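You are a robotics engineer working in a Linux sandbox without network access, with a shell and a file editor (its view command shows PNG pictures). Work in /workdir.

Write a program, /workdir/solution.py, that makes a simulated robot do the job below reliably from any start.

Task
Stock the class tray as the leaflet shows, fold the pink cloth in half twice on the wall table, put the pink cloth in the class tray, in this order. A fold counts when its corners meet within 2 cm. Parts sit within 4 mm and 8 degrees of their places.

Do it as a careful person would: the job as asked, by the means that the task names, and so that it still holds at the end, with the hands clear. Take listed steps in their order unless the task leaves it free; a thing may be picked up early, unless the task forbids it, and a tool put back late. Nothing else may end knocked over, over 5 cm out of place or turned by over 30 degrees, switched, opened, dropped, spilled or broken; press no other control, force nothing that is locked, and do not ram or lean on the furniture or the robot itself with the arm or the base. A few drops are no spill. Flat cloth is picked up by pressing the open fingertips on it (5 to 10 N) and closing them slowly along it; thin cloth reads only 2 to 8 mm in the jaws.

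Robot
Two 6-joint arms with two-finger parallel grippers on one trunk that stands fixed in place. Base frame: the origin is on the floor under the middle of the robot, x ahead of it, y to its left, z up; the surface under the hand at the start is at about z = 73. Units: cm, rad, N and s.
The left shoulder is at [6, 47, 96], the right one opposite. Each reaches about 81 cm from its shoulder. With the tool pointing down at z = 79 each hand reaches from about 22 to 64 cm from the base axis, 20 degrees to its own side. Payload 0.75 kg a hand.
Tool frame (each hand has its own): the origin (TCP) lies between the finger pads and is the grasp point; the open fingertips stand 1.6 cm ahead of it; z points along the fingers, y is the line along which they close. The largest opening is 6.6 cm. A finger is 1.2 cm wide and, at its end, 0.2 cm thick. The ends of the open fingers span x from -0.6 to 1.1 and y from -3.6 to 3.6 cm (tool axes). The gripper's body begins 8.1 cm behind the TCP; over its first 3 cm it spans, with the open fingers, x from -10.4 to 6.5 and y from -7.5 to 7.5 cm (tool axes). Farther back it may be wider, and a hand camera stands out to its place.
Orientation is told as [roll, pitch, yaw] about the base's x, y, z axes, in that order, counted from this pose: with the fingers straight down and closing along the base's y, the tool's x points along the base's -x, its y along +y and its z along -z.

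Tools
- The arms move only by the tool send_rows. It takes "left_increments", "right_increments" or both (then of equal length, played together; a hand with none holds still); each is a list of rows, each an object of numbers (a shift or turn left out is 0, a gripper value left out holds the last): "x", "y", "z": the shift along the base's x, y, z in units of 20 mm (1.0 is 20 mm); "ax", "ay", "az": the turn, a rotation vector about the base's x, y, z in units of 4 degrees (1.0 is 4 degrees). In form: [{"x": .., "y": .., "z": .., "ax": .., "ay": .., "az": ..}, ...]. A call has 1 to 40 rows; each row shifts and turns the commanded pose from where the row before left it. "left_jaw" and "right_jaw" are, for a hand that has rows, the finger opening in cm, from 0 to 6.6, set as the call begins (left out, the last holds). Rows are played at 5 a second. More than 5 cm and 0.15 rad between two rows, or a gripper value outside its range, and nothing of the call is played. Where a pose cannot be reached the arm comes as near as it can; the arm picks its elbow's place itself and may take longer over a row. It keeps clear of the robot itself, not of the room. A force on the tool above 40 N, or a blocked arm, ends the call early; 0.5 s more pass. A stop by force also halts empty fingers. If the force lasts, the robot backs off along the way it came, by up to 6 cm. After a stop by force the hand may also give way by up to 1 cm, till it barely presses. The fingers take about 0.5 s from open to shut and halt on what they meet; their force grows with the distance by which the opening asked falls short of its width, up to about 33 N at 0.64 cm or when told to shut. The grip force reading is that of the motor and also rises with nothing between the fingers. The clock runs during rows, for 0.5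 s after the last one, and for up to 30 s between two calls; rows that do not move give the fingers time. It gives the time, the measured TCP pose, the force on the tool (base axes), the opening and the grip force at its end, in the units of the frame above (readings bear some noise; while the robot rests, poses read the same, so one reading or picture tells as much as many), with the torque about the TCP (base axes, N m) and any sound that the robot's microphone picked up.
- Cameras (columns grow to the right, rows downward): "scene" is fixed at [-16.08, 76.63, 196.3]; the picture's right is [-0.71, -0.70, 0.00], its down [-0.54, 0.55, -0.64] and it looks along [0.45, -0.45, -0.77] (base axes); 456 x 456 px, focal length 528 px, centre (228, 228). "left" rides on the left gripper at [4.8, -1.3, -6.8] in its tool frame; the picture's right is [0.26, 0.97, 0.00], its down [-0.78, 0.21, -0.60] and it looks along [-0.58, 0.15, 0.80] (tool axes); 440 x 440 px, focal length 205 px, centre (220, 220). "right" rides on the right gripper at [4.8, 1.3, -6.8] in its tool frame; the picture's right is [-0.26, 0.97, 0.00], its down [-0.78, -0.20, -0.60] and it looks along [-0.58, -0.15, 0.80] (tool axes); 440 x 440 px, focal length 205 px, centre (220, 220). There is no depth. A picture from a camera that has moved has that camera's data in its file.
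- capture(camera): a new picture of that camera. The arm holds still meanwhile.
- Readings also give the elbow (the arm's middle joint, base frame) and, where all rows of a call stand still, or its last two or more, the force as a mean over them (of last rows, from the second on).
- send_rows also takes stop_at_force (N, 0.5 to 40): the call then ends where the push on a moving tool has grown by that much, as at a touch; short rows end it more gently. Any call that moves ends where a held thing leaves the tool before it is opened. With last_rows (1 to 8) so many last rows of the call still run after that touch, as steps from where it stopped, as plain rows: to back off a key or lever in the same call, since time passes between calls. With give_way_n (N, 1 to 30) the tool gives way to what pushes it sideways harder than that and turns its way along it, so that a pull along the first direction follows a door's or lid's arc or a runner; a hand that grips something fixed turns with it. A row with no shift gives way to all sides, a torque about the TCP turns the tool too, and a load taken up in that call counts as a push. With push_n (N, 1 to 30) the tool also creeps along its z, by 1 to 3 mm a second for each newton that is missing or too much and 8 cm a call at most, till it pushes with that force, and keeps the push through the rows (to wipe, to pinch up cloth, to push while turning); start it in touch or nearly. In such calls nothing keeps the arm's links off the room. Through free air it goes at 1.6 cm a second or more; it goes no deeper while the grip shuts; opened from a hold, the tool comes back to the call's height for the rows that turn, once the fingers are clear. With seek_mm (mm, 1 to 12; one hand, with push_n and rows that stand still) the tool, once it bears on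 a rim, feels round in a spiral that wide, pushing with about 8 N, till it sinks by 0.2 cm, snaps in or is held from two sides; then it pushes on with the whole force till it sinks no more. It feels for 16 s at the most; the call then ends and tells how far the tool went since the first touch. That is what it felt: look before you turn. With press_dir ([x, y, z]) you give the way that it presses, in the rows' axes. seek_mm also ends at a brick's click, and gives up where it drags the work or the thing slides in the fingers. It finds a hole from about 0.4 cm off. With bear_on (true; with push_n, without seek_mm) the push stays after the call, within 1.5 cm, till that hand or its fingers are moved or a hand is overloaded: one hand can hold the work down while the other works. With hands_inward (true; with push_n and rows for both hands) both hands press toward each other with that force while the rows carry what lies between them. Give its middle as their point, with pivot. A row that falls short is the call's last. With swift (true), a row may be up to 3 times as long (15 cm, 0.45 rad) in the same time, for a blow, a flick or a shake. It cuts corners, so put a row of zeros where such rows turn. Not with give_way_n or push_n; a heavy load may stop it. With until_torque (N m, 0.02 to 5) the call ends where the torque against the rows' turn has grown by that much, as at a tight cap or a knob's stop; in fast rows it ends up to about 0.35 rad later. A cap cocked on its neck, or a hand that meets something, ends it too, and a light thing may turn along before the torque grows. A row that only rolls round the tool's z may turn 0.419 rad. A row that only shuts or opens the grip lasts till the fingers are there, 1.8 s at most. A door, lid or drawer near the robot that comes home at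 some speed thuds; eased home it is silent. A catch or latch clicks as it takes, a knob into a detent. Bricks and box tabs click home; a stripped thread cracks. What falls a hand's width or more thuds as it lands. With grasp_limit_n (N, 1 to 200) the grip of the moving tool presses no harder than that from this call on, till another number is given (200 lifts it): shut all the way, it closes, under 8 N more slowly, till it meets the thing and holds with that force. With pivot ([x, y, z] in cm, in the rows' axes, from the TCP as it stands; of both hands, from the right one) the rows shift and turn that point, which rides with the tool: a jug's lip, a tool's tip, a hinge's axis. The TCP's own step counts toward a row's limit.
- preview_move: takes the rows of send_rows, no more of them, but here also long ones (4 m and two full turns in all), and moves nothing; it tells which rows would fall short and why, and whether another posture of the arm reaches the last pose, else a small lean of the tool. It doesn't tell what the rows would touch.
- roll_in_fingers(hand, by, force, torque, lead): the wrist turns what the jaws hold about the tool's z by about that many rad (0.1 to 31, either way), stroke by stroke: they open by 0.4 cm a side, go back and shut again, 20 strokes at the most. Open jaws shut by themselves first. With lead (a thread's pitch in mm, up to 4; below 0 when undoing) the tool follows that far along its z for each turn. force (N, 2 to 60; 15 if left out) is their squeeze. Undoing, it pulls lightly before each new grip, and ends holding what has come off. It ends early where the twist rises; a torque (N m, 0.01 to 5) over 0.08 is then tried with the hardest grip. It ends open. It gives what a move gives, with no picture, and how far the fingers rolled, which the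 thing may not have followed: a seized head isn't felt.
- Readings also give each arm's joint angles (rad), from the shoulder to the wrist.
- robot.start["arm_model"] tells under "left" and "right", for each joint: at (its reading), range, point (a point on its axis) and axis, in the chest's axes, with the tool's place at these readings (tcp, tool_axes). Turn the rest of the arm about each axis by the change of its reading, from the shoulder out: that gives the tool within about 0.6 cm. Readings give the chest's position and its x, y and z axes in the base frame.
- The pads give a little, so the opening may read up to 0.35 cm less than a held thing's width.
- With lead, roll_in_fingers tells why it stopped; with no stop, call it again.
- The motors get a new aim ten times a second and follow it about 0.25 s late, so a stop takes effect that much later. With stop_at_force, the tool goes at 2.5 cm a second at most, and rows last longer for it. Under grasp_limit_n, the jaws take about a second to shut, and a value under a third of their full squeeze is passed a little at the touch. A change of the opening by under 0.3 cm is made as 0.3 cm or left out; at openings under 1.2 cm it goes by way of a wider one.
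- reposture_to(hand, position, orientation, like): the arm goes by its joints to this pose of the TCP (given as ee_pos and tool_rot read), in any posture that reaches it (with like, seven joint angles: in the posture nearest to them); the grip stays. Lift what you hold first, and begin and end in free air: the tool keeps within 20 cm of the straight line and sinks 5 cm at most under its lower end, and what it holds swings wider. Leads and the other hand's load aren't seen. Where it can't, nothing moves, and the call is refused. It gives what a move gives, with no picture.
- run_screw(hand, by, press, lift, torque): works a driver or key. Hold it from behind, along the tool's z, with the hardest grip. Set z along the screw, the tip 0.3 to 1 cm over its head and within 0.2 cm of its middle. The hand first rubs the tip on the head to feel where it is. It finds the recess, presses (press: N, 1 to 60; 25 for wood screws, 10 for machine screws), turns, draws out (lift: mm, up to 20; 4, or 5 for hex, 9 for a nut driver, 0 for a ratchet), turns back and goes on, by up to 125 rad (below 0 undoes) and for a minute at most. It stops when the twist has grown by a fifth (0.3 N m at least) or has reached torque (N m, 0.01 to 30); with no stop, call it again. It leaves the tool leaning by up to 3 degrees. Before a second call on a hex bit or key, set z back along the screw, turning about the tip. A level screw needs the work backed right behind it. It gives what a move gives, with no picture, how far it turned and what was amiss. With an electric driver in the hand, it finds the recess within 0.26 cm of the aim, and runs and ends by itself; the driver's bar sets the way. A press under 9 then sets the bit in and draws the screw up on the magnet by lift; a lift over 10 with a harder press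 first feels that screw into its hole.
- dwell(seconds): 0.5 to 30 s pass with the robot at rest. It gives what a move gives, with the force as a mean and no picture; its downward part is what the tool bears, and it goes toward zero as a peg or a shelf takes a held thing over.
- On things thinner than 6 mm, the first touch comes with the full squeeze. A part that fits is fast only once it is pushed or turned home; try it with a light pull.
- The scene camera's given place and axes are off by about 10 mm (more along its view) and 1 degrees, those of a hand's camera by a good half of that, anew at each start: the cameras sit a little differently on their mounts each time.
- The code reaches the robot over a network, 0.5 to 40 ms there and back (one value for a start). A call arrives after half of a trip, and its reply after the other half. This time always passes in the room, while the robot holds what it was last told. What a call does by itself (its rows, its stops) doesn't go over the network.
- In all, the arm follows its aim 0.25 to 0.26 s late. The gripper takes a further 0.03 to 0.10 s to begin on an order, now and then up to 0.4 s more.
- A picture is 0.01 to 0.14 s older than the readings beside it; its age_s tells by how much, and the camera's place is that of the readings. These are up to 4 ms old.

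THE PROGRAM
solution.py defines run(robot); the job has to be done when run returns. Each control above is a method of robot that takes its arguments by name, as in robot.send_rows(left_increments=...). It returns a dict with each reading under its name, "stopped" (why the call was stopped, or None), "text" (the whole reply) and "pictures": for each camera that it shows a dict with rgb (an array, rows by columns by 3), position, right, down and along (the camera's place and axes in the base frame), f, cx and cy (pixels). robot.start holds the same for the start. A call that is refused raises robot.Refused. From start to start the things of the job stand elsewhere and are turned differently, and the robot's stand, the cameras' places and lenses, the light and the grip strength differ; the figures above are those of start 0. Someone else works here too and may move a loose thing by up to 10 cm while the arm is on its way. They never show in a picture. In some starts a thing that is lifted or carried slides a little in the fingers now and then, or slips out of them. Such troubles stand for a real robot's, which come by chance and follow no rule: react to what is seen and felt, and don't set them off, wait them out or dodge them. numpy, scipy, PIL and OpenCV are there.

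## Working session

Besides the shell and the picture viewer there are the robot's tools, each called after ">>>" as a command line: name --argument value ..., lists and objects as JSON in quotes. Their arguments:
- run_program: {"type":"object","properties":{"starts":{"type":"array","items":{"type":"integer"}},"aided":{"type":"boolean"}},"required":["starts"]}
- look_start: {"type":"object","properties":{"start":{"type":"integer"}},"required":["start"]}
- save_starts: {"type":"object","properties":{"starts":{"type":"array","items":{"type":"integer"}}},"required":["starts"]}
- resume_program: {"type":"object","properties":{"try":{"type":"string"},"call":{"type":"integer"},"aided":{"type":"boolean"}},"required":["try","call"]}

Start 0 reads:
t: 0.0
left_ee_pos: [31.19, 16.85, 107.11]
left_tool_rot: [0.009, 0.007, -0.002]
left_contact_force: [-0.9, 0.7, -1.0]
left_torque: [0.0, 0.04, 0.03]
left_width: 6.6
left_gripper_force: 0.1
left_joint angles: [0.874, 0.124, 0.0, 1.381, 0.0, 1.649, 0.873]
left_elbow: [12.12, 39.59, 125.0]
right_ee_pos: [33.33, -12.03, 101.25]
right_tool_rot: [-0.007, 0.005, 0.0]
right_contact_force: [0.7, 0.4, -0.2]
right_torque: [-0.06, 0.02, 0.0]
right_width: 6.6
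right_gripper_force: 0.0
right_joint angles: [0.908, 0.302, 0.0, 1.323, 0.0, 1.525, 0.906]
right_elbow: [15.0, -35.52, 122.9]
chest position: [-0.01, -0.01, 96.0]
chest axes: [[1.0, 0.0, 0.0], [0.0, 1.0, 0.0], [0.0, 0.0, 1.0]]
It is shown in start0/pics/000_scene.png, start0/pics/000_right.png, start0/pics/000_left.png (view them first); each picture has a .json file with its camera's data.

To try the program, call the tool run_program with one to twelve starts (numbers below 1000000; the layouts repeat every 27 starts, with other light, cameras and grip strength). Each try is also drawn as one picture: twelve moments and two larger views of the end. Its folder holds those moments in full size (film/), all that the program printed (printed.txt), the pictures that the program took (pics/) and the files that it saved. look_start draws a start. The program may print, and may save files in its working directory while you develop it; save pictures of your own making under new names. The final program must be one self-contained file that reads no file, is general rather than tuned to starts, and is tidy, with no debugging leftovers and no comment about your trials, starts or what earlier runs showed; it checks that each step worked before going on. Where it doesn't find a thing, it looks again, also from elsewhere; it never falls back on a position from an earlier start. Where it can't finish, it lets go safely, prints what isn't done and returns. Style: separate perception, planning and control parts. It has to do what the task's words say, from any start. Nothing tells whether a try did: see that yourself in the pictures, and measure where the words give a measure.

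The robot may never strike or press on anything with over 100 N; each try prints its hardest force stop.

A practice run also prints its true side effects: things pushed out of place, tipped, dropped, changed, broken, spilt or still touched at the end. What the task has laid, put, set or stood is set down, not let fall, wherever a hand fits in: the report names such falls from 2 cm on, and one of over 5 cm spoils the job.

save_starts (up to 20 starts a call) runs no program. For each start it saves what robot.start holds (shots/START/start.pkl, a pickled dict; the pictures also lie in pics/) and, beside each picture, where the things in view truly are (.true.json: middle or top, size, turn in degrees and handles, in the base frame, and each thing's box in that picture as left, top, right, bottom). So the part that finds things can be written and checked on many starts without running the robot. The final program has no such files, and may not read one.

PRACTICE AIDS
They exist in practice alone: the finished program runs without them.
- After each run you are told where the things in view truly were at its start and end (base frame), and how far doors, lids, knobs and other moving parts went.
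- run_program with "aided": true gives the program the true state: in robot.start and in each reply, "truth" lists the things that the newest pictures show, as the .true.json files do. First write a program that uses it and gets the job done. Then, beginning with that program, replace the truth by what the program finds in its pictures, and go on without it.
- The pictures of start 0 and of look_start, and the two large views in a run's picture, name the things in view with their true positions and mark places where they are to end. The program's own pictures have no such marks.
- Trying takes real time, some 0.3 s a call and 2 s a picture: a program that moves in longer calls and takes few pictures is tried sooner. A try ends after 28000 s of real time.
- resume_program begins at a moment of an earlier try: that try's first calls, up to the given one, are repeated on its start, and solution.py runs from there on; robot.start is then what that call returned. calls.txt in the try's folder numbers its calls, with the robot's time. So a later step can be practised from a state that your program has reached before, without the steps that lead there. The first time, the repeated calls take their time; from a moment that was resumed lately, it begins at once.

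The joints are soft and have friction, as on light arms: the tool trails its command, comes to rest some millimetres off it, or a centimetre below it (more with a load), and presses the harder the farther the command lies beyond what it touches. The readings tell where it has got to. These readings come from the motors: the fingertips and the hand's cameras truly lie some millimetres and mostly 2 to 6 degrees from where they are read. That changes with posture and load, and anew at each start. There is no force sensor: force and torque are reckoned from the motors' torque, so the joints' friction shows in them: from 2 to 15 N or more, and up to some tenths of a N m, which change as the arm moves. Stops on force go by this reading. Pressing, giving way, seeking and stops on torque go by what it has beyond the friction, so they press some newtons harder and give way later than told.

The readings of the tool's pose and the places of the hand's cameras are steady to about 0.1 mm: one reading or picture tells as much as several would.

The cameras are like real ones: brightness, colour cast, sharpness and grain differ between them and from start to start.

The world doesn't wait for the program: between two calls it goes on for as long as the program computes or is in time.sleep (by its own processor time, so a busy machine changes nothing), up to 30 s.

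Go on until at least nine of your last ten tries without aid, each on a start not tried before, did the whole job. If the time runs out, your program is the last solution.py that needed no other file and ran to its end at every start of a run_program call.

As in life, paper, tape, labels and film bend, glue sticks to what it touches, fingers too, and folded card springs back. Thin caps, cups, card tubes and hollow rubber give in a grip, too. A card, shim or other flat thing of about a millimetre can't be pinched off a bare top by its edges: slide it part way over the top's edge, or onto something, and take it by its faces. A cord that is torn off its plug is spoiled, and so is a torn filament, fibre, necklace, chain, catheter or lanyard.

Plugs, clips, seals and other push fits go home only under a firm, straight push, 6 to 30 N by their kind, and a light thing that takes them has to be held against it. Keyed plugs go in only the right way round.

```bash
cd /workdir; ls -laR . | head -50; cat start0/pics/*.json; nproc; free -g; python3 -c "import cv2, numpy, scipy; print(cv2.__version__, numpy.__version__, scipy.__version__)"
```

```text
.:
total 16
drwxr-xr-x  4 agent agent 4096 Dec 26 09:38 .
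drwxr-xr-x 22 root  root  4096 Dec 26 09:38 ..
drwxr-xr-x  2 agent agent 4096 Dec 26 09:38 pics
drwxr-xr-x  3 agent agent 4096 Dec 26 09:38 start0

./pics:
total 8
drwxr-xr-x 2 agent agent 4096 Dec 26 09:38 .
drwxr-xr-x 4 agent agent 4096 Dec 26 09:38 ..

./start0:
total 12
drwxr-xr-x 3 agent agent 4096 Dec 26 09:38 .
drwxr-xr-x 4 agent agent 4096 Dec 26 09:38 ..
drwxr-xr-x 2 agent agent 4096 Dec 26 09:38 pics

./start0/pics:
total 884
drwxr-xr-x 2 agent agent   4096 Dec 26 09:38 .
drwxr-xr-x 3 agent agent   4096 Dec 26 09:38 ..
-rw-r--r-- 1 agent agent    194 Jan  1  1970 000_left.json
-rw-r--r-- 1 agent agent 325614 Jan  1  1970 000_left.png
-rw-r--r-- 1 agent agent    198 Jan  1  1970 000_right.json
-rw-r--r-- 1 agent agent 253269 Jan  1  1970 000_right.png
-rw-r--r-- 1 agent agent    192 Jan  1  1970 000_scene.json
-rw-r--r-- 1 agent agent 300921 Jan  1  1970 000_scene.png
{"position": [26.52, 15.45, 113.9], "right": [-0.2571, 0.9663, 0.0112], "down": [0.7798, 0.2007, 0.593], "along": [0.5708, 0.1613, -0.8051], "f": 205.2, "cx": 220.0, "cy": 220.0, "age_s": 0.045}{"position": [28.62, -10.71, 108.01], "right": [0.2533, 0.9674, -0.008], "down": [0.7802, -0.1994, 0.5929], "along": [0.5719, -0.1563, -0.8052], "f": 205.2, "cx": 220.0, "cy": 220.0, "age_s": 0.027}{"position": [-16.08, 76.63, 196.3], "right": [-0.7102, -0.704, 0.0], "down": [-0.5414, 0.5462, -0.6392], "along": [0.45, -0.4539, -0.769], "f": 527.9, "cx": 228.0, "cy": 228.0, "age_s": 0.07}2
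               total        used        free      shared  buff/cache   available
Mem:               3           0           3           0           0           3
Swap:              0           0           0
4.12.0 2.3.5 1.16.1
```

View /workdir/start0/pics/000_scene.png

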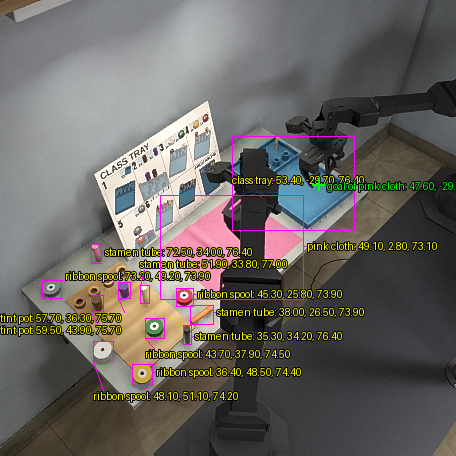

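View /workdir/start0/pics/000_right.png

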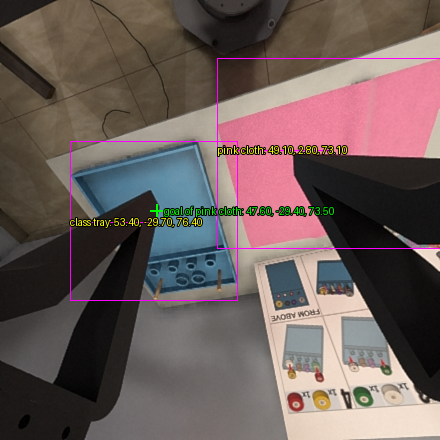

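View /workdir/start0/pics/000_left.png

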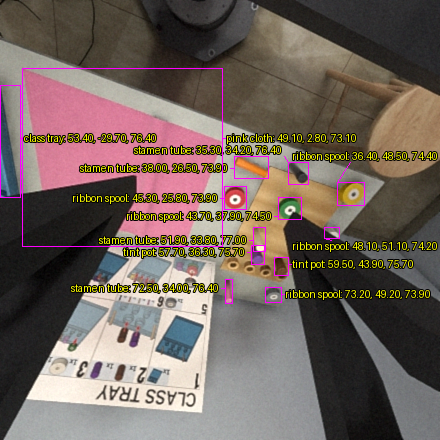

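>>> save_starts --starts '[0,1,2,3,4,5,6,7,8,9,10,11,12,13,14,15,16,17,18,19]'

```text
shots/0: start.pkl, pics/000_scene.true.json, pics/000_right.true.json, pics/000_left.true.json
shots/1: start.pkl, pics/000_scene.true.json, pics/000_right.true.json, pics/000_left.true.json
shots/2: start.pkl, pics/000_scene.true.json, pics/000_right.true.json, pics/000_left.true.json
shots/3: start.pkl, pics/000_scene.true.json, pics/000_right.true.json, pics/000_left.true.json
shots/4: start.pkl, pics/000_scene.true.json, pics/000_right.true.json, pics/000_left.true.json
shots/5: start.pkl, pics/000_scene.true.json, pics/000_right.true.json, pics/000_left.true.json
shots/6: start.pkl, pics/000_scene.true.json, pics/000_right.true.json, pics/000_left.true.json
shots/7: start.pkl, pics/000_scene.true.json, pics/000_right.true.json, pics/000_left.true.json
shots/8: start.pkl, pics/000_scene.true.json, pics/000_right.true.json, pics/000_left.true.json
shots/9: start.pkl, pics/000_scene.true.json, pics/000_right.true.json, pics/000_left.true.json
shots/10: start.pkl, pics/000_scene.true.json, pics/000_right.true.json, pics/000_left.true.json
shots/11: start.pkl, pics/000_scene.true.json, pics/000_right.true.json, pics/000_left.true.json
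shots/12: start.pkl, pics/000_scene.true.json, pics/000_right.true.json, pics/000_left.true.json
shots/13: start.pkl, pics/000_scene.true.json, pics/000_right.true.json, pics/000_left.true.json
shots/14: start.pkl, pics/000_scene.true.json, pics/000_right.true.json, pics/000_left.true.json
shots/15: start.pkl, pics/000_scene.true.json, pics/000_right.true.json, pics/000_left.true.json
shots/16: start.pkl, pics/000_scene.true.json, pics/000_right.true.json, pics/000_left.true.json
shots/17: start.pkl, pics/000_scene.true.json, pics/000_right.true.json, pics/000_left.true.json
shots/18: start.pkl, pics/000_scene.true.json, pics/000_right.true.json, pics/000_left.true.json
shots/19: start.pkl, pics/000_scene.true.json, pics/000_right.true.json, pics/000_left.true.json
```

>>> save_starts --starts '[20,21,22,23,24,25,26,27,28,29,30]'

```text
shots/20: start.pkl, pics/000_scene.true.json, pics/000_right.true.json, pics/000_left.true.json
shots/21: start.pkl, pics/000_scene.true.json, pics/000_right.true.json, pics/000_left.true.json
shots/22: start.pkl, pics/000_scene.true.json, pics/000_right.true.json, pics/000_left.true.json
shots/23: start.pkl, pics/000_scene.true.json, pics/000_right.true.json, pics/000_left.true.json
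shots/24: start.pkl, pics/000_scene.true.json, pics/000_right.true.json, pics/000_left.true.json
shots/25: start.pkl, pics/000_scene.true.json, pics/000_right.true.json, pics/000_left.true.json
shots/26: start.pkl, pics/000_scene.true.json, pics/000_right.true.json, pics/000_left.true.json
shots/27: start.pkl, pics/000_scene.true.json, pics/000_right.true.json, pics/000_left.true.json
shots/28: start.pkl, pics/000_scene.true.json, pics/000_right.true.json, pics/000_left.true.json
shots/29: start.pkl, pics/000_scene.true.json, pics/000_right.true.json, pics/000_left.true.json
shots/30: start.pkl, pics/000_scene.true.json, pics/000_right.true.json, pics/000_left.true.json
```

```bash
cd /workdir; ls shots/0/pics; cat shots/0/pics/000_scene.true.json; echo; python3 -c "
import pickle, numpy as np
s=pickle.load(open('shots/0/start.pkl','rb'))
for k,v in s.items():
    if k=='pictures':
        for c,p in v.items(): print(c,{a:(b if a!='rgb' else b.shape) for a,b in p.items()})
    else: print(k,':',v)
"
```

```text
000_left.json
000_left.png
000_left.true.json
000_right.json
000_right.png
000_right.true.json
000_scene.json
000_scene.png
000_scene.true.json
{"time_s": 0.0, "things": [{"name": "class tray", "centre": [53.4, -29.7, 76.4], "size": [23.0, 35.0, 6.8], "yaw": -93.0, "tilt": 0, "foot_top_z": [73.0, 79.8], "box": [232, 136, 354, 230]}, {"name": "ribbon spool", "centre": [43.7, 37.9, 74.5], "size": [4.6, 4.4, 1.8], "yaw": 152.0, "tilt": 0, "foot_top_z": [73.6, 75.4], "box": [145, 318, 164, 338]}, {"name": "ribbon spool", "centre": [48.1, 51.1, 74.2], "size": [4.6, 4.4, 1.8], "yaw": -62.0, "tilt": 8, "foot_top_z": [72.9, 75.5], "box": [93, 341, 113, 361]}, {"name": "ribbon spool", "centre": [45.3, 25.8, 73.9], "size": [4.6, 4.4, 1.8], "yaw": 90.0, "tilt": 0, "foot_top_z":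 [73.0, 74.8], "box": [176, 288, 193, 306]}, {"name": "ribbon spool", "centre": [36.4, 48.5, 74.4], "size": [4.6, 4.4, 1.8], "yaw": -161.0, "tilt": 15, "foot_top_z": [72.8, 76.1], "box": [132, 364, 152, 385]}, {"name": "ribbon spool", "centre": [73.2, 49.2, 73.9], "size": [4.6, 4.4, 1.8], "yaw": -35.0, "tilt": 0, "foot_top_z": [73.0, 74.8], "box": [42, 280, 61, 298]}, {"name": "stamen tube", "centre": [35.3, 34.2, 76.4], "size": [1.8, 1.8, 6.8], "yaw": -33.0, "tilt": 0, "foot_top_z": [73.0, 79.8], "box": [183, 325, 191, 344]}, {"name": "stamen tube", "centre": [38.0, 26.5, 73.9], "size": [1.8, 1.8, 6.8], "yaw": 175.0, "tilt": 89, "foot_top_z": [72.5, 75.2], "box": [190, 305, 213, 324]}, {"name": "stamen tube", "centre": [51.9, 33.8, 77.0], "size": [1.8, 1.8, 6.8], "yaw": -110.0, "tilt": 0, "foot_top_z": [73.6, 80.4], "box": [140, 285, 149, 303]}, {"name": "stamen tube", "centre": [72.5, 34.0, 76.4], "size": [1.8, 1.8, 6.8], "yaw": -66.0, "tilt": 0, "foot_top_z": [73.0, 79.8], "box": [91, 244, 101, 263]}, {"name": "tint pot", "centre": [57.7, 36.3, 75.7], "size": [2.7, 2.7, 4.2], "yaw": -70.0, "tilt": 0, "foot_top_z": [73.6, 77.8], "box": [118, 282, 130, 298]}, {"name": "tint pot", "centre": [59.5, 43.9, 75.7], "size": [2.7, 2.7, 4.2], "yaw": 123.0, "tilt": 0, "foot_top_z": [73.6, 77.8], "box": [91, 295, 103, 311]}, {"name": "pink cloth", "centre": [49.1, 2.8, 73.1], "corners": [[35.0, -13.7, 73.1], [62.6, -13.5, 73.1], [63.2, 18.7, 73.1], [35.4, 19.5, 73.1]], "top_z": 74.1, "own_corners": [[35.4, 19.5, 73.1], [35.0, -13.7, 73.1], [62.6, -13.5, 73.1], [63.2, 18.7, 73.1]], "lies_open": 0.98, "box": [160, 195, 303, 299]}, {"name": "wall table", "top": [56.0, 5.0, 73.0], "size": [98.0, 45.7], "yaw": -90.0}, {"name": "class tray", "top": [47.6, -29.4, 73.5], "size": [22.0, 22.5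], "yaw": -93.0}]}
stopped : None
text : t: 0.0
left_ee_pos: [31.19, 16.85, 107.11]
left_tool_rot: [0.009, 0.007, -0.002]
left_contact_force: [-0.9, 0.7, -1.0]
left_torque: [0.0, 0.04, 0.03]
left_width: 6.6
left_gripper_force: 0.1
left_joint angles: [0.874, 0.124, 0.0, 1.381, 0.0, 1.649, 0.873]
left_elbow: [12.12, 39.59, 125.0]
right_ee_pos: [33.33, -12.03, 101.25]
right_tool_rot: [-0.007, 0.005, 0.0]
right_contact_force: [0.7, 0.4, -0.2]
right_torque: [-0.06, 0.02, 0.0]
right_width: 6.6
right_gripper_force: 0.0
right_joint angles: [0.908, 0.302, 0.0, 1.323, 0.0, 1.525, 0.906]
right_elbow: [15.0, -35.52, 122.9]
chest position: [-0.01, -0.01, 96.0]
chest axes: [[1.0, 0.0, 0.0], [0.0, 1.0, 0.0], [0.0, 0.0, 1.0]]
t : 0.0
left_ee_pos : [31.19, 16.85, 107.11]
left_tool_rot : [0.009, 0.007, -0.002]
left_contact_force : [-0.9, 0.7, -1.0]
left_torque : [0.0, 0.04, 0.03]
left_width : 6.6
left_gripper_force : 0.1
left_joint angles : [0.874, 0.124, 0.0, 1.381, 0.0, 1.649, 0.873]
left_elbow : [12.12, 39.59, 125.0]
right_ee_pos : [33.33, -12.03, 101.25]
right_tool_rot : [-0.007, 0.005, 0.0]
right_contact_force : [0.7, 0.4, -0.2]
right_torque : [-0.06, 0.02, 0.0]
right_width : 6.6
right_gripper_force : 0.0
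right_joint angles : [0.908, 0.302, 0.0, 1.323, 0.0, 1.525, 0.906]
right_elbow : [15.0, -35.52, 122.9]
chest position : [-0.01, -0.01, 96.0]
chest axes : [[1.0, 0.0, 0.0], [0.0, 1.0, 0.0], [0.0, 0.0, 1.0]]
scene {'position': array([-16.08,  76.63, 196.3 ]), 'right': array([-0.7102, -0.704 ,  0.    ]), 'down': array([-0.5414,  0.5462, -0.6392]), 'along': array([ 0.45  , -0.4539, -0.769 ]), 'f': 527.9, 'cx': 228.0, 'cy': 228.0, 'age_s': 0.07, 'rgb': (456, 456, 3)}
right {'position': array([ 28.62, -10.71, 108.01]), 'right': array([ 0.2533,  0.9674, -0.008 ]), 'down': array([ 0.7802, -0.1994,  0.5929]), 'along': array([ 0.5719, -0.1563, -0.8052]), 'f': 205.2, 'cx': 220.0, 'cy': 220.0, 'age_s': 0.027, 'rgb': (440, 440, 3)}
left {'position': array([ 26.52,  15.45, 113.9 ]), 'right': array([-0.2571,  0.9663,  0.0112]), 'down': array([0.7798, 0.2007, 0.593 ]), 'along': array([ 0.5708,  0.1613, -0.8051]), 'f': 205.2, 'cx': 220.0, 'cy': 220.0, 'age_s': 0.045, 'rgb': (440, 440, 3)}
arm_model : {'left': {'at': [0.87528, 0.12322, 0.0, 1.37986, 0.00017, 1.64986, 0.87336], 'range': [[-3.05433, 3.05433], [-1.81514, 1.22173], [0.0, 0.0], [0.03491, 3.10669], [-3.05433, 3.05433], [-1.8326, 2.19911], [-3.05433, 3.05433]], 'point': [[6.0, 47.0, -4.81], [6.0, 47.0, 0.0], [6.0, 47.0, 0.0], [12.15, 39.63, 29.04], [24.94, 24.31, 30.4], [31.33, 16.66, 31.07], [31.25, 16.75, 20.6]], 'axis': [[0.0, 0.0, -1.0], [0.7677, 0.6408, 0.0], [0.0, 0.0, 0.0], [0.7677, 0.6408, 0.0], [-0.6393, 0.7659, -0.0677], [0.7677, 0.6408, -0.0002], [0.0074, -0.0086, 0.9999]], 'slides': [False, False, False, False, False, False, False], 'tcp': [31.19, 16.83, 11.1], 'tool_axes': [[-1.0, 0.001, 0.0066], [0.0011, 1.0, 0.0086], [-0.0066, 0.0086, -0.9999]]}, 'right': {'at': [0.90775, 0.30264, 0.0, 1.32279, 0.0007, 1.52612, 0.90635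], 'range': [[-3.05433, 3.05433], [-1.81514, 1.22173], [0.0, 0.0], [0.03491, 3.10669], [-3.05433, 3.05433], [-1.8326, 2.19911], [-3.05433, 3.05433]], 'point': [[6.0, -47.0, -4.8], [6.0, -47.0, 0.0], [6.0, -47.0, 0.0], [15.0, -35.47, 26.86], [27.29, -19.73, 25.77], [33.44, -11.86, 25.22], [33.37, -11.94, 14.75]], 'axis': [[0.0, 0.0, 1.0], [-0.7881, 0.6155, 0.0], [0.0, 0.0, 0.0], [-0.7881, 0.6155, 0.0], [0.6146, 0.7869, -0.0547], [-0.7881, 0.6155, 0.0006], [-0.0066, -0.0075, -1.0]], 'slides': [False, False, False, False, False, False, False], 'tcp': [33.32, -12.01, 5.25], 'tool_axes': [[-1.0, -0.0005, 0.0058], [-0.0005, 1.0, -0.0075], [-0.0058, -0.0075, -1.0]]}}
```

```bash
cd /workdir; mkdir -p v; cat > mont.py <<'E'
import sys, cv2, numpy as np
def mont(ims, cols, out, scale=1, labels=None):
    ims=[cv2.resize(i,None,fx=scale,fy=scale,interpolation=cv2.INTER_CUBIC) if scale!=1 else i.copy() for i in ims]
    h=max(i.shape[0] for i in ims); w=max(i.shape[1] for i in ims)
    rows=(len(ims)+cols-1)//cols
    M=np.zeros((rows*h,cols*w,3),np.uint8)
    for k,i in enumerate(ims):
        if labels: cv2.putText(i,str(labels[k]),(3,16),0,0.55,(0,255,255),2)
        M[(k//cols)*h:(k//cols)*h+i.shape[0],(k%cols)*w:(k%cols)*w+i.shape[1]]=i
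    cv2.imwrite(out,M)
E
python3 -c "
from mont import *
import pickle
S=[pickle.load(open(f'shots/{i}/start.pkl','rb')) for i in range(31)]
mont([S[0]['pictures']['scene']['rgb'][...,::-1]],1,'v/a.png',3)
mont([S[i]['pictures']['scene']['rgb'][...,::-1] for i in range(12)],4,'v/b.png',1,list(range(12)))
mont([S[0]['pictures'][c]['rgb'][...,::-1] for c in ('left','right')],2,'v/c.png',2)
"
```

```text
(no output)
```

View /workdir/v/a.png

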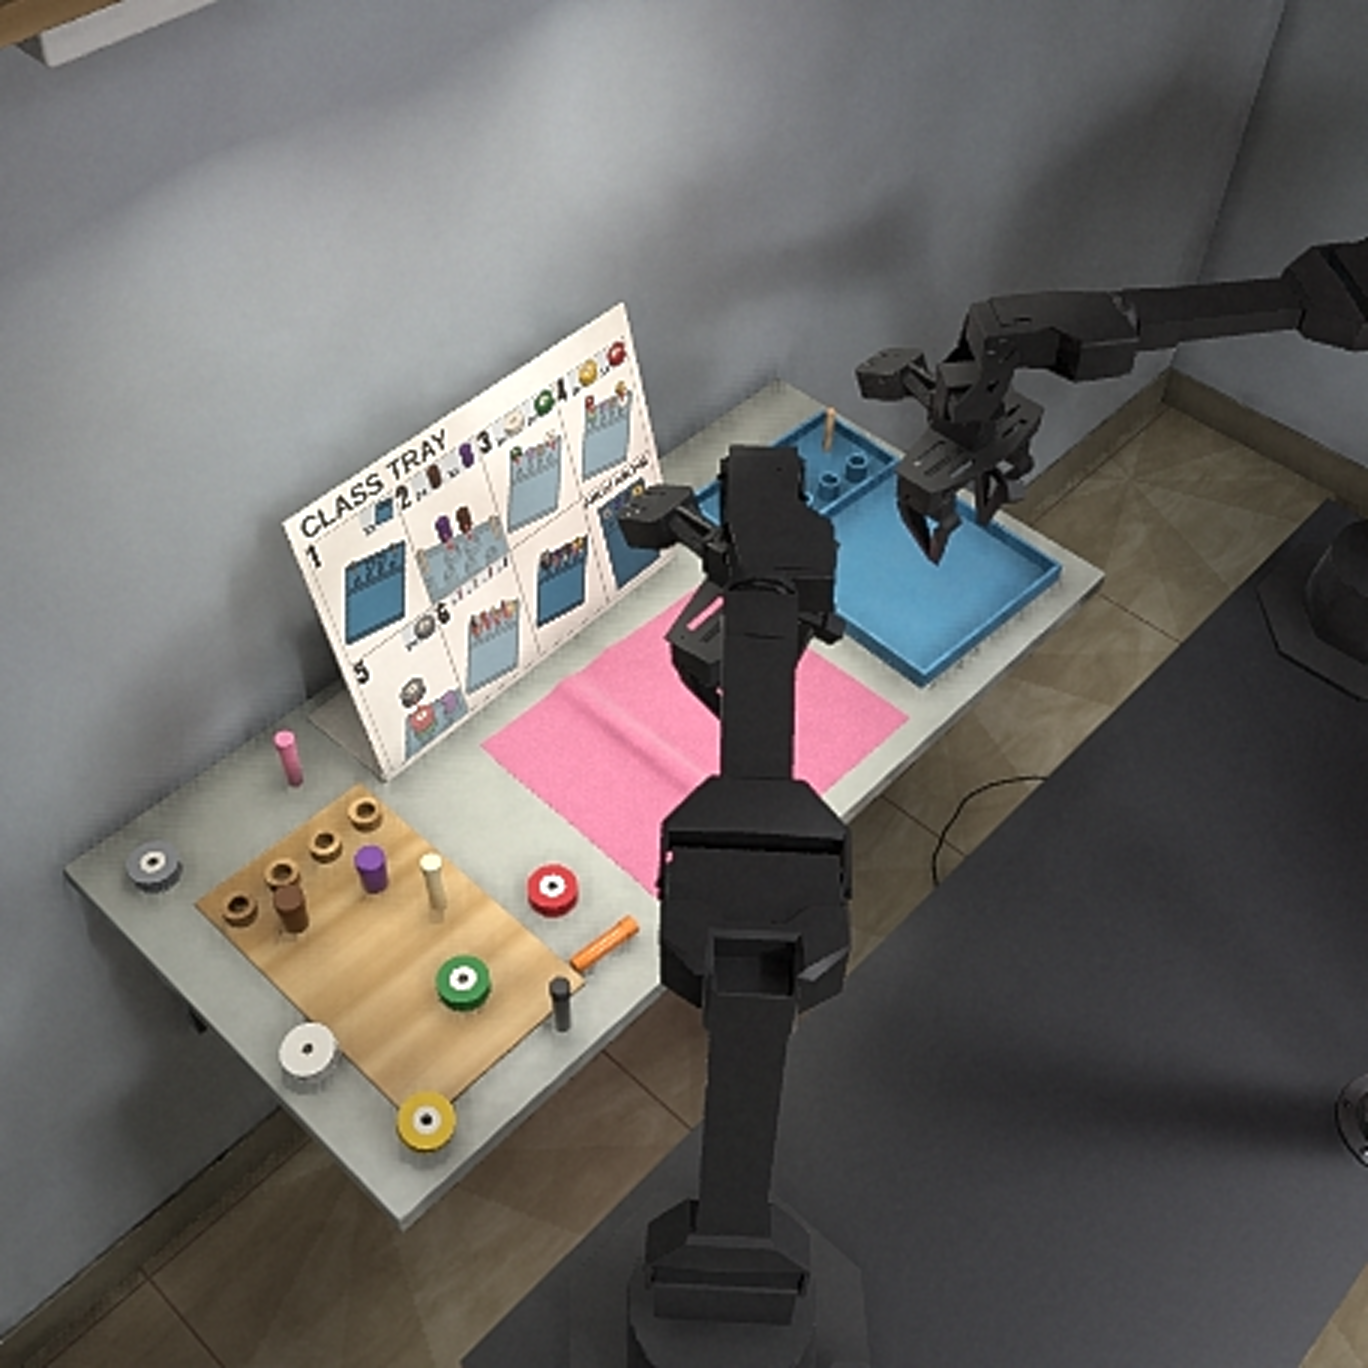

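View /workdir/v/b.png

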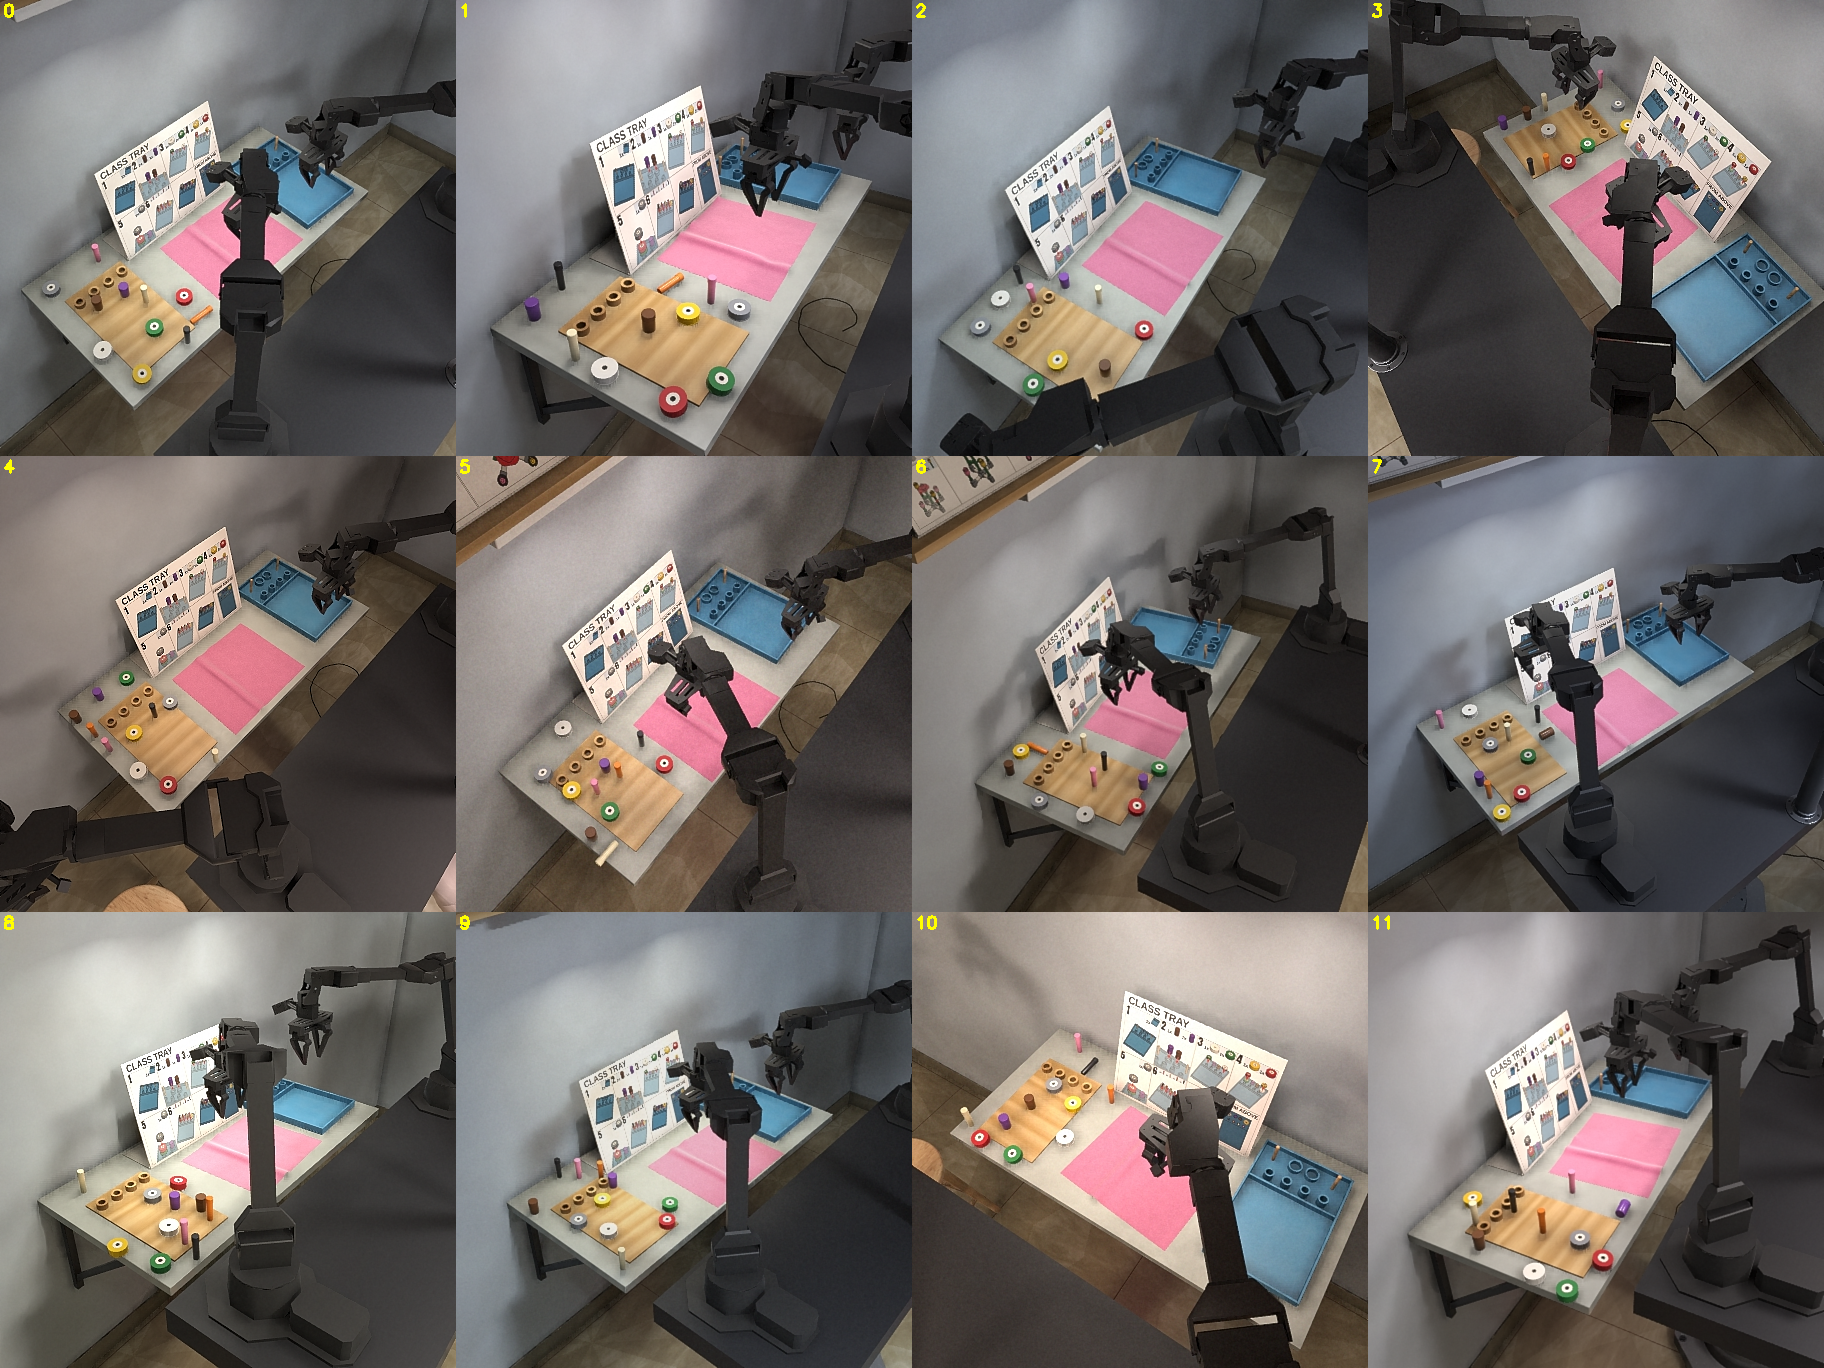

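View /workdir/v/c.png

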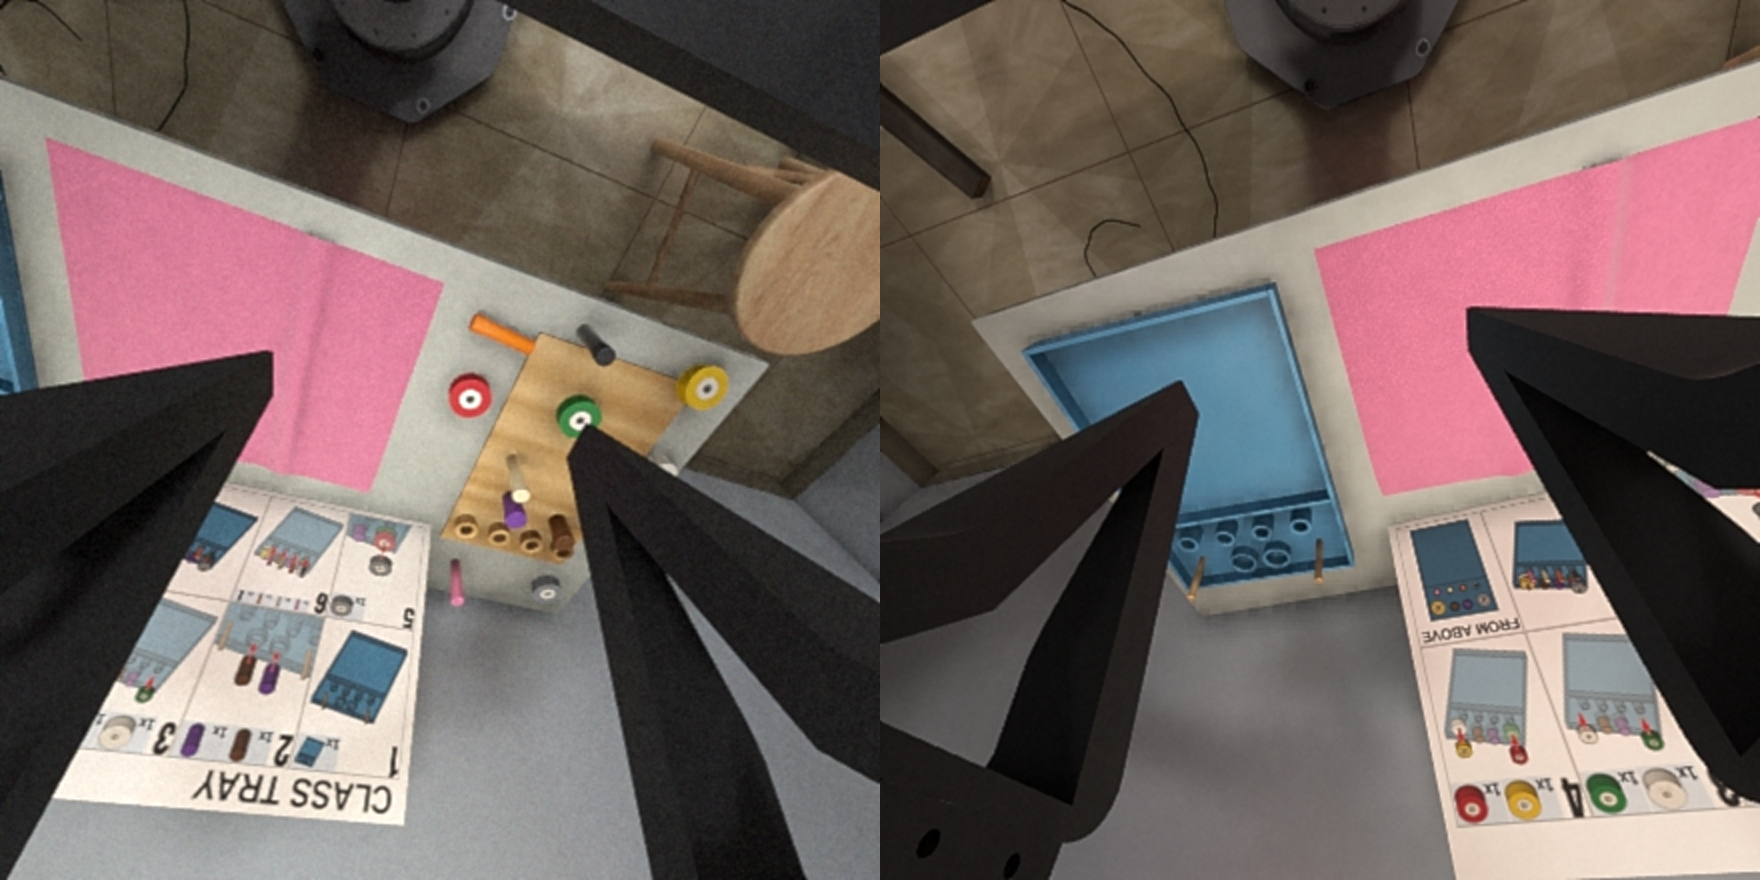

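```bash
cd /workdir; python3 -c "
from mont import *
import pickle, json
S=[pickle.load(open(f'shots/{i}/start.pkl','rb')) for i in range(31)]
mont([S[i]['pictures']['scene']['rgb'][...,::-1] for i in range(12,28)],4,'v/b.png',1,list(range(12,28)))
for i in range(31):
    T=json.load(open(f'shots/{i}/pics/000_scene.true.json'))['things']
    s=S[i]
    o=f'{i:2d} '
    for t in T:
        if t['name']=='wall table': o+=f\" tab {t['top']} {t['size']} {t['yaw']}\"
        if t['name']=='class tray' and 'centre' in t: o+=f\" tray {t['centre'][:2]} {t['yaw']}\"
        if t['name']=='pink cloth': o+=f\" cl {[c[:2] for c in t['own_corners']]} {t['top_z']}\"
    print(o)
for i in range(31):
    s=S[i]; p=s['pictures']
    print(i, s['left_ee_pos'], s['right_ee_pos'], s['left_tool_rot'], p['scene']['position'], round(p['scene']['f']), p['left']['f'],p['right']['f'], s['chest position'], p['scene']['rgb'].shape,p['left']['rgb'].shape)
"
```

```text
 0  tray [53.4, -29.7] -93.0 cl [[35.4, 19.5], [35.0, -13.7], [62.6, -13.5], [63.2, 18.7]] 74.1 tab [56.0, 5.0, 73.0] [98.0, 45.7] -90.0
 1  tray [58.3, -30.8] -88.0 cl [[36.9, 19.6], [38.5, -13.7], [66.3, -11.8], [64.8, 20.3]] 74.1 tab [56.0, 5.0, 73.0] [98.0, 45.7] -90.0
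 2  tray [57.0, -24.6] -87.0 cl [[35.8, 25.7], [33.9, -7.5], [61.6, -8.4], [63.6, 23.6]] 74.1 tab [56.0, 10.0, 73.0] [98.0, 45.7] -90.0
 3  tray [51.9, -31.5] -90.0 cl [[30.0, 19.0], [33.2, -14.1], [60.7, -10.8], [57.8, 21.2]] 74.1 tab [51.1, 5.0, 73.0] [98.0, 45.7] -90.0
 4  tray [55.1, -29.8] -89.0 cl [[34.5, 24.7], [34.1, -8.5], [61.8, -8.3], [62.3, 23.9]] 74.1 tab [56.0, 5.0, 73.0] [98.0, 45.7] -90.0
 5  tray [58.0, -25.3] -87.0 cl [[32.8, 27.9], [32.8, -5.3], [60.4, -4.7], [60.6, 27.4]] 74.1
 6  tray [54.1, -35.1] 96.0 cl [[31.8, 18.0], [31.7, -15.2], [59.4, -14.6], [59.6, 17.5]] 74.1 tab [51.0, 0.0, 73.0] [98.0, 45.7] -90.0
 7  tray [54.5, -26.7] -91.0 cl [[28.1, 26.6], [28.8, -6.6], [56.5, -5.4], [56.0, 26.7]] 74.1 tab [51.1, 10.0, 73.0] [98.0, 45.7] -90.0
 8  tray [51.4, -34.0] -88.0 cl [[29.9, 12.9], [31.7, -20.3], [59.3, -18.2], [57.7, 13.9]] 74.1 tab [51.0, 0.0, 73.0] [98.0, 45.7] -90.0
 9  tray [55.5, -29.2] -89.0 cl [[32.8, 17.8], [32.5, -15.4], [60.2, -15.0], [60.6, 17.1]] 74.1 tab [56.1, 5.0, 73.0] [98.0, 45.7] -90.0
10  tray [57.0, -39.4] -90.0 cl [[38.4, 12.2], [35.0, -20.8], [62.6, -23.0], [66.1, 8.9]] 74.1
11  tray [49.5, -26.5] -91.0 cl [[29.0, 24.0], [31.8, -9.1], [59.3, -6.2], [56.8, 25.8]] 74.1 tab [51.1, 10.0, 73.0] [98.0, 45.7] -90.0
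12  tray [48.2, -35.5] -86.0 cl [[29.8, 16.6], [29.2, -16.6], [56.8, -16.5], [57.6, 15.6]] 74.1 tab [51.0, 0.0, 73.0] [98.0, 45.7] -90.0
13  tray [49.8, -35.0] -93.0 cl [[29.1, 13.8], [28.8, -19.4], [56.5, -19.0], [56.9, 13.1]] 74.1 tab [51.0, 0.0, 73.0] [98.0, 45.7] -90.0
14  tray [54.0, -28.9] -90.0 cl [[36.8, 23.1], [36.7, -10.2], [64.4, -9.6], [64.6, 22.5]] 74.1 tab [56.0, 5.0, 73.0] [98.0, 45.7] -90.0
15  tray [54.5, -29.3] -89.0 cl [[34.2, 17.8], [37.4, -15.2], [64.9, -12.0], [62.0, 20.0]] 74.1
16  tray [54.7, -30.2] -84.0 cl [[36.8, 23.1], [36.7, -10.2], [64.4, -9.6], [64.6, 22.5]] 74.1
17  tray [54.4, -28.9] -87.0 cl [[33.8, 17.1], [36.5, -16.0], [64.0, -13.1], [61.5, 18.9]] 74.1 tab [56.1, 5.0, 73.0] [98.0, 45.7] -90.0
18  tray [52.3, -29.8] -91.0 cl [[35.2, 20.2], [33.4, -13.0], [61.0, -13.9], [63.0, 18.1]] 74.1 tab [56.1, 5.0, 73.0] [98.0, 45.7] -90.0
19  tray [53.6, -26.7] -89.0 cl [[28.6, 28.3], [27.5, -4.9], [55.2, -5.2], [56.4, 26.9]] 74.1 tab [51.0, 10.0, 73.0] [98.0, 45.7] -90.0
20  tray [53.2, -34.8] -93.0 cl [[37.5, 16.9], [32.3, -15.9], [59.7, -19.7], [64.9, 12.0]] 74.1
21  tray [46.9, -35.1] -93.0 cl [[28.7, 19.2], [32.0, -13.9], [59.5, -10.6], [56.4, 21.4]] 74.1 tab [51.0, 0.0, 73.0] [98.0, 45.7] -90.0
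22  tray [54.3, -24.3] -95.0 cl [[31.4, 25.5], [31.2, -7.7], [58.9, -7.3], [59.2, 24.8]] 74.1 tab [51.1, 10.0, 73.0] [98.0, 45.7] -90.0
23  tray [55.7, -20.7] -91.0 cl [[37.4, 28.2], [36.9, -5.0], [64.6, -4.8], [65.2, 27.3]] 74.1 tab [56.1, 15.0, 73.0] [98.0, 45.7] -90.0
24  tray [59.7, -28.8] -95.0 cl [[36.8, 23.1], [36.7, -10.2], [64.4, -9.6], [64.6, 22.5]] 74.1 tab [56.0, 5.0, 73.0] [98.0, 45.7] -90.0
25  tray [55.2, -39.7] 82.0 cl [[31.8, 13.0], [31.7, -20.2], [59.4, -19.6], [59.6, 12.5]] 74.1 tab [51.0, -5.0, 73.0] [98.0, 45.7] -90.0
26  tray [59.5, -29.4] -95.0 cl [[32.4, 17.4], [33.2, -15.8], [60.8, -14.6], [60.2, 17.5]] 74.1 tab [56.1, 5.0, 73.0] [98.0, 45.7] -90.0
27  tray [53.4, -29.7] -93.0 cl [[35.4, 19.5], [35.0, -13.7], [62.6, -13.5], [63.2, 18.7]] 74.1
28  tray [58.3, -30.9] -88.0 cl [[36.9, 19.6], [38.5, -13.7], [66.3, -11.8], [64.8, 20.3]] 74.1 tab [56.1, 5.0, 73.0] [98.0, 45.7] -90.0
29  tray [57.0, -24.6] -87.0 cl [[35.8, 25.7], [33.9, -7.5], [61.6, -8.5], [63.6, 23.6]] 74.1 tab [56.1, 10.0, 73.0] [98.0, 45.7] -90.0
30  tray [51.9, -31.5] -90.0 cl [[30.0, 19.0], [33.2, -14.1], [60.7, -10.8], [57.8, 21.2]] 74.1 tab [51.1, 5.0, 73.0] [98.0, 45.7] -90.0
0 [31.19, 16.85, 107.11] [33.33, -12.03, 101.25] [0.009, 0.007, -0.002] [-16.08  76.63 196.3 ] 528 205.2 205.2 [-0.01, -0.01, 96.0] (456, 456, 3) (440, 440, 3)
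1 [39.04, 22.83, 98.4] [34.24, -8.77, 97.58] [0.009, 0.01, -0.002] [ 13.34  92.43 141.14] 485 205.2 205.2 [-0.01, -0.01, 96.0] (456, 456, 3) (440, 440, 3)
2 [28.98, 75.11, 101.57] [28.18, -6.84, 107.0] [-0.028, 0.023, 0.002] [ 12.34  79.58 168.83] 422 205.2 205.2 [0.0, -0.01, 96.01] (456, 456, 3) (440, 440, 3)
3 [46.71, 28.93, 97.39] [32.4, -14.27, 102.33] [0.005, 0.009, -0.002] [  3.75 -45.29 176.27] 438 205.2 205.2 [-0.01, 0.02, 95.98] (456, 456, 3) (440, 440, 3)
4 [28.95, 75.33, 106.4] [33.41, -11.65, 100.12] [-0.028, 0.023, -0.002] [  2.11  62.6  176.81] 399 205.2 205.2 [-0.01, 0.01, 95.99] (456, 456, 3) (440, 440, 3)
5 [42.07, 24.38, 99.12] [34.01, -9.83, 99.2] [0.007, 0.012, -0.002] [  2.12  78.96 205.3 ] 547 205.2 205.2 [-0.0, 0.01, 96.0] (456, 456, 3) (440, 440, 3)
6 [42.82, 21.61, 97.03] [37.24, -19.03, 98.7] [0.007, 0.01, -0.002] [-19.94 125.67 205.99] 626 205.2 205.2 [-0.01, 0.01, 96.01] (456, 456, 3) (440, 440, 3)
7 [46.12, 32.11, 100.52] [33.79, -10.52, 98.76] [0.005, 0.012, -0.002] [-57.5   98.98 213.95] 626 205.2 205.2 [-0.02, 0.02, 96.0] (456, 456, 3) (440, 440, 3)
8 [38.98, 15.12, 97.36] [33.52, -11.48, 103.27] [0.009, 0.009, -0.002] [-30.75 103.42 157.83] 531 205.2 205.2 [-0.0, 0.01, 96.0] (456, 456, 3) (440, 440, 3)
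9 [36.46, 20.48, 102.03] [33.25, -12.06, 98.99] [0.009, 0.011, -0.002] [-46.57 123.09 192.32] 626 205.2 205.2 [0.01, -0.01, 96.0] (456, 456, 3) (440, 440, 3)
10 [34.22, 69.93, 102.74] [35.54, -22.12, 107.75] [-0.023, 0.028, 0.0] [ -1.47 -38.86 177.91] 479 205.2 205.2 [0.02, 0.01, 96.0] (456, 456, 3) (440, 440, 3)
11 [36.95, 19.64, 101.25] [33.87, -10.14, 98.02] [0.009, 0.009, 0.0] [ -5.69 122.22 162.34] 542 205.2 205.2 [-0.01, 0.01, 96.01] (456, 456, 3) (440, 440, 3)
12 [35.61, 22.08, 106.76] [34.29, -8.86, 101.17] [0.009, 0.007, -0.002] [-17.77  97.64 173.87] 532 205.2 205.2 [-0.0, 0.0, 95.99] (456, 456, 3) (440, 440, 3)
13 [36.67, 20.12, 100.81] [32.59, -13.84, 106.31] [0.007, 0.007, -0.002] [  5.88 -57.42 172.38] 450 205.2 205.2 [-0.01, -0.01, 96.01] (456, 456, 3) (440, 440, 3)
14 [34.6, 23.6, 106.11] [33.69, -10.82, 101.44] [0.007, 0.009, -0.002] [ -1.07  69.2  160.81] 398 205.2 205.2 [-0.0, -0.0, 96.01] (456, 456, 3) (440, 440, 3)
15 [36.44, 20.54, 103.69] [26.76, -11.13, 107.79] [0.009, 0.007, -0.002] [  3.39  62.23 169.25] 404 205.2 205.2 [0.0, 0.01, 96.0] (456, 456, 3) (440, 440, 3)
16 [41.69, 24.86, 97.31] [34.01, -9.67, 101.74] [0.005, 0.011, 0.0] [  5.04  54.69 174.84] 399 205.2 205.2 [0.0, 0.0, 96.01] (456, 456, 3) (440, 440, 3)
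17 [42.3, 30.37, 98.72] [34.37, -8.49, 101.34] [0.005, 0.01, -0.002] [ 17.96  71.43 168.28] 414 205.2 205.2 [0.01, -0.01, 95.99] (456, 456, 3) (440, 440, 3)
18 [41.35, 20.42, 97.45] [34.59, -7.49, 102.05] [0.009, 0.009, -0.002] [-26.33 100.51 165.34] 524 205.2 205.2 [-0.01, 0.01, 96.0] (456, 456, 3) (440, 440, 3)
19 [35.12, 22.68, 105.13] [28.2, -6.82, 103.04] [0.005, 0.009, -0.002] [  2.71  91.15 147.35] 395 205.2 205.2 [-0.01, 0.01, 96.0] (456, 456, 3) (440, 440, 3)
20 [31.24, 73.13, 101.83] [37.65, -18.27, 99.41] [-0.026, 0.028, 0.0] [  4.59 -40.49 176.67] 459 205.2 205.2 [-0.0, 0.0, 96.01] (456, 456, 3) (440, 440, 3)
21 [33.81, 10.49, 104.45] [36.42, -20.55, 97.83] [0.01, 0.009, -0.002] [-14.47 116.57 217.74] 626 205.2 205.2 [0.01, 0.01, 96.0] (456, 456, 3) (440, 440, 3)
22 [38.32, 24.16, 106.15] [28.03, -7.47, 106.4] [0.007, 0.01, -0.002] [ 14.07  68.85 174.43] 416 205.2 205.2 [0.01, 0.01, 96.0] (456, 456, 3) (440, 440, 3)
23 [40.42, 30.19, 101.75] [34.88, -5.87, 98.24] [0.003, 0.011, -0.002] [ -3.61 126.56 161.37] 624 205.2 205.2 [-0.03, -0.01, 95.98] (456, 456, 3) (440, 440, 3)
24 [30.51, 73.84, 102.78] [34.36, -8.16, 98.25] [-0.026, 0.024, 0.002] [-22.09 135.71 208.66] 626 205.2 205.2 [-0.02, -0.01, 96.0] (456, 456, 3) (440, 440, 3)
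25 [32.35, 14.47, 99.63] [31.92, -15.38, 103.07] [0.01, 0.007, -0.002] [ -2.6  120.81 136.86] 542 205.2 205.2 [0.01, -0.0, 96.0] (456, 456, 3) (440, 440, 3)
26 [38.25, 16.99, 98.76] [32.7, -13.68, 100.15] [0.009, 0.009, -0.002] [-21.14 108.23 223.39] 626 205.2 205.2 [-0.01, -0.03, 96.01] (456, 456, 3) (440, 440, 3)
27 [36.2, 20.97, 105.28] [33.97, -9.98, 103.73] [0.007, 0.009, 0.0] [-40.73  96.14 222.14] 626 205.2 205.2 [0.01, -0.01, 96.0] (456, 456, 3) (440, 440, 3)
28 [35.76, 21.73, 100.77] [39.2, -14.41, 96.99] [0.009, 0.009, -0.002] [ 19.61  65.3  173.86] 417 205.2 205.2 [-0.01, -0.0, 96.0] (456, 456, 3) (440, 440, 3)
29 [28.99, 75.11, 100.94] [33.87, -10.17, 99.12] [-0.028, 0.021, 0.0] [  4.16  61.86 176.56] 396 205.2 205.2 [0.01, -0.01, 95.99] (456, 456, 3) (440, 440, 3)
30 [35.83, 21.66, 105.17] [33.21, -12.29, 99.07] [0.009, 0.009, -0.002] [  2.25  90.19 140.67] 390 205.2 205.2 [0.0, 0.01, 96.0] (456, 456, 3) (440, 440, 3)
```

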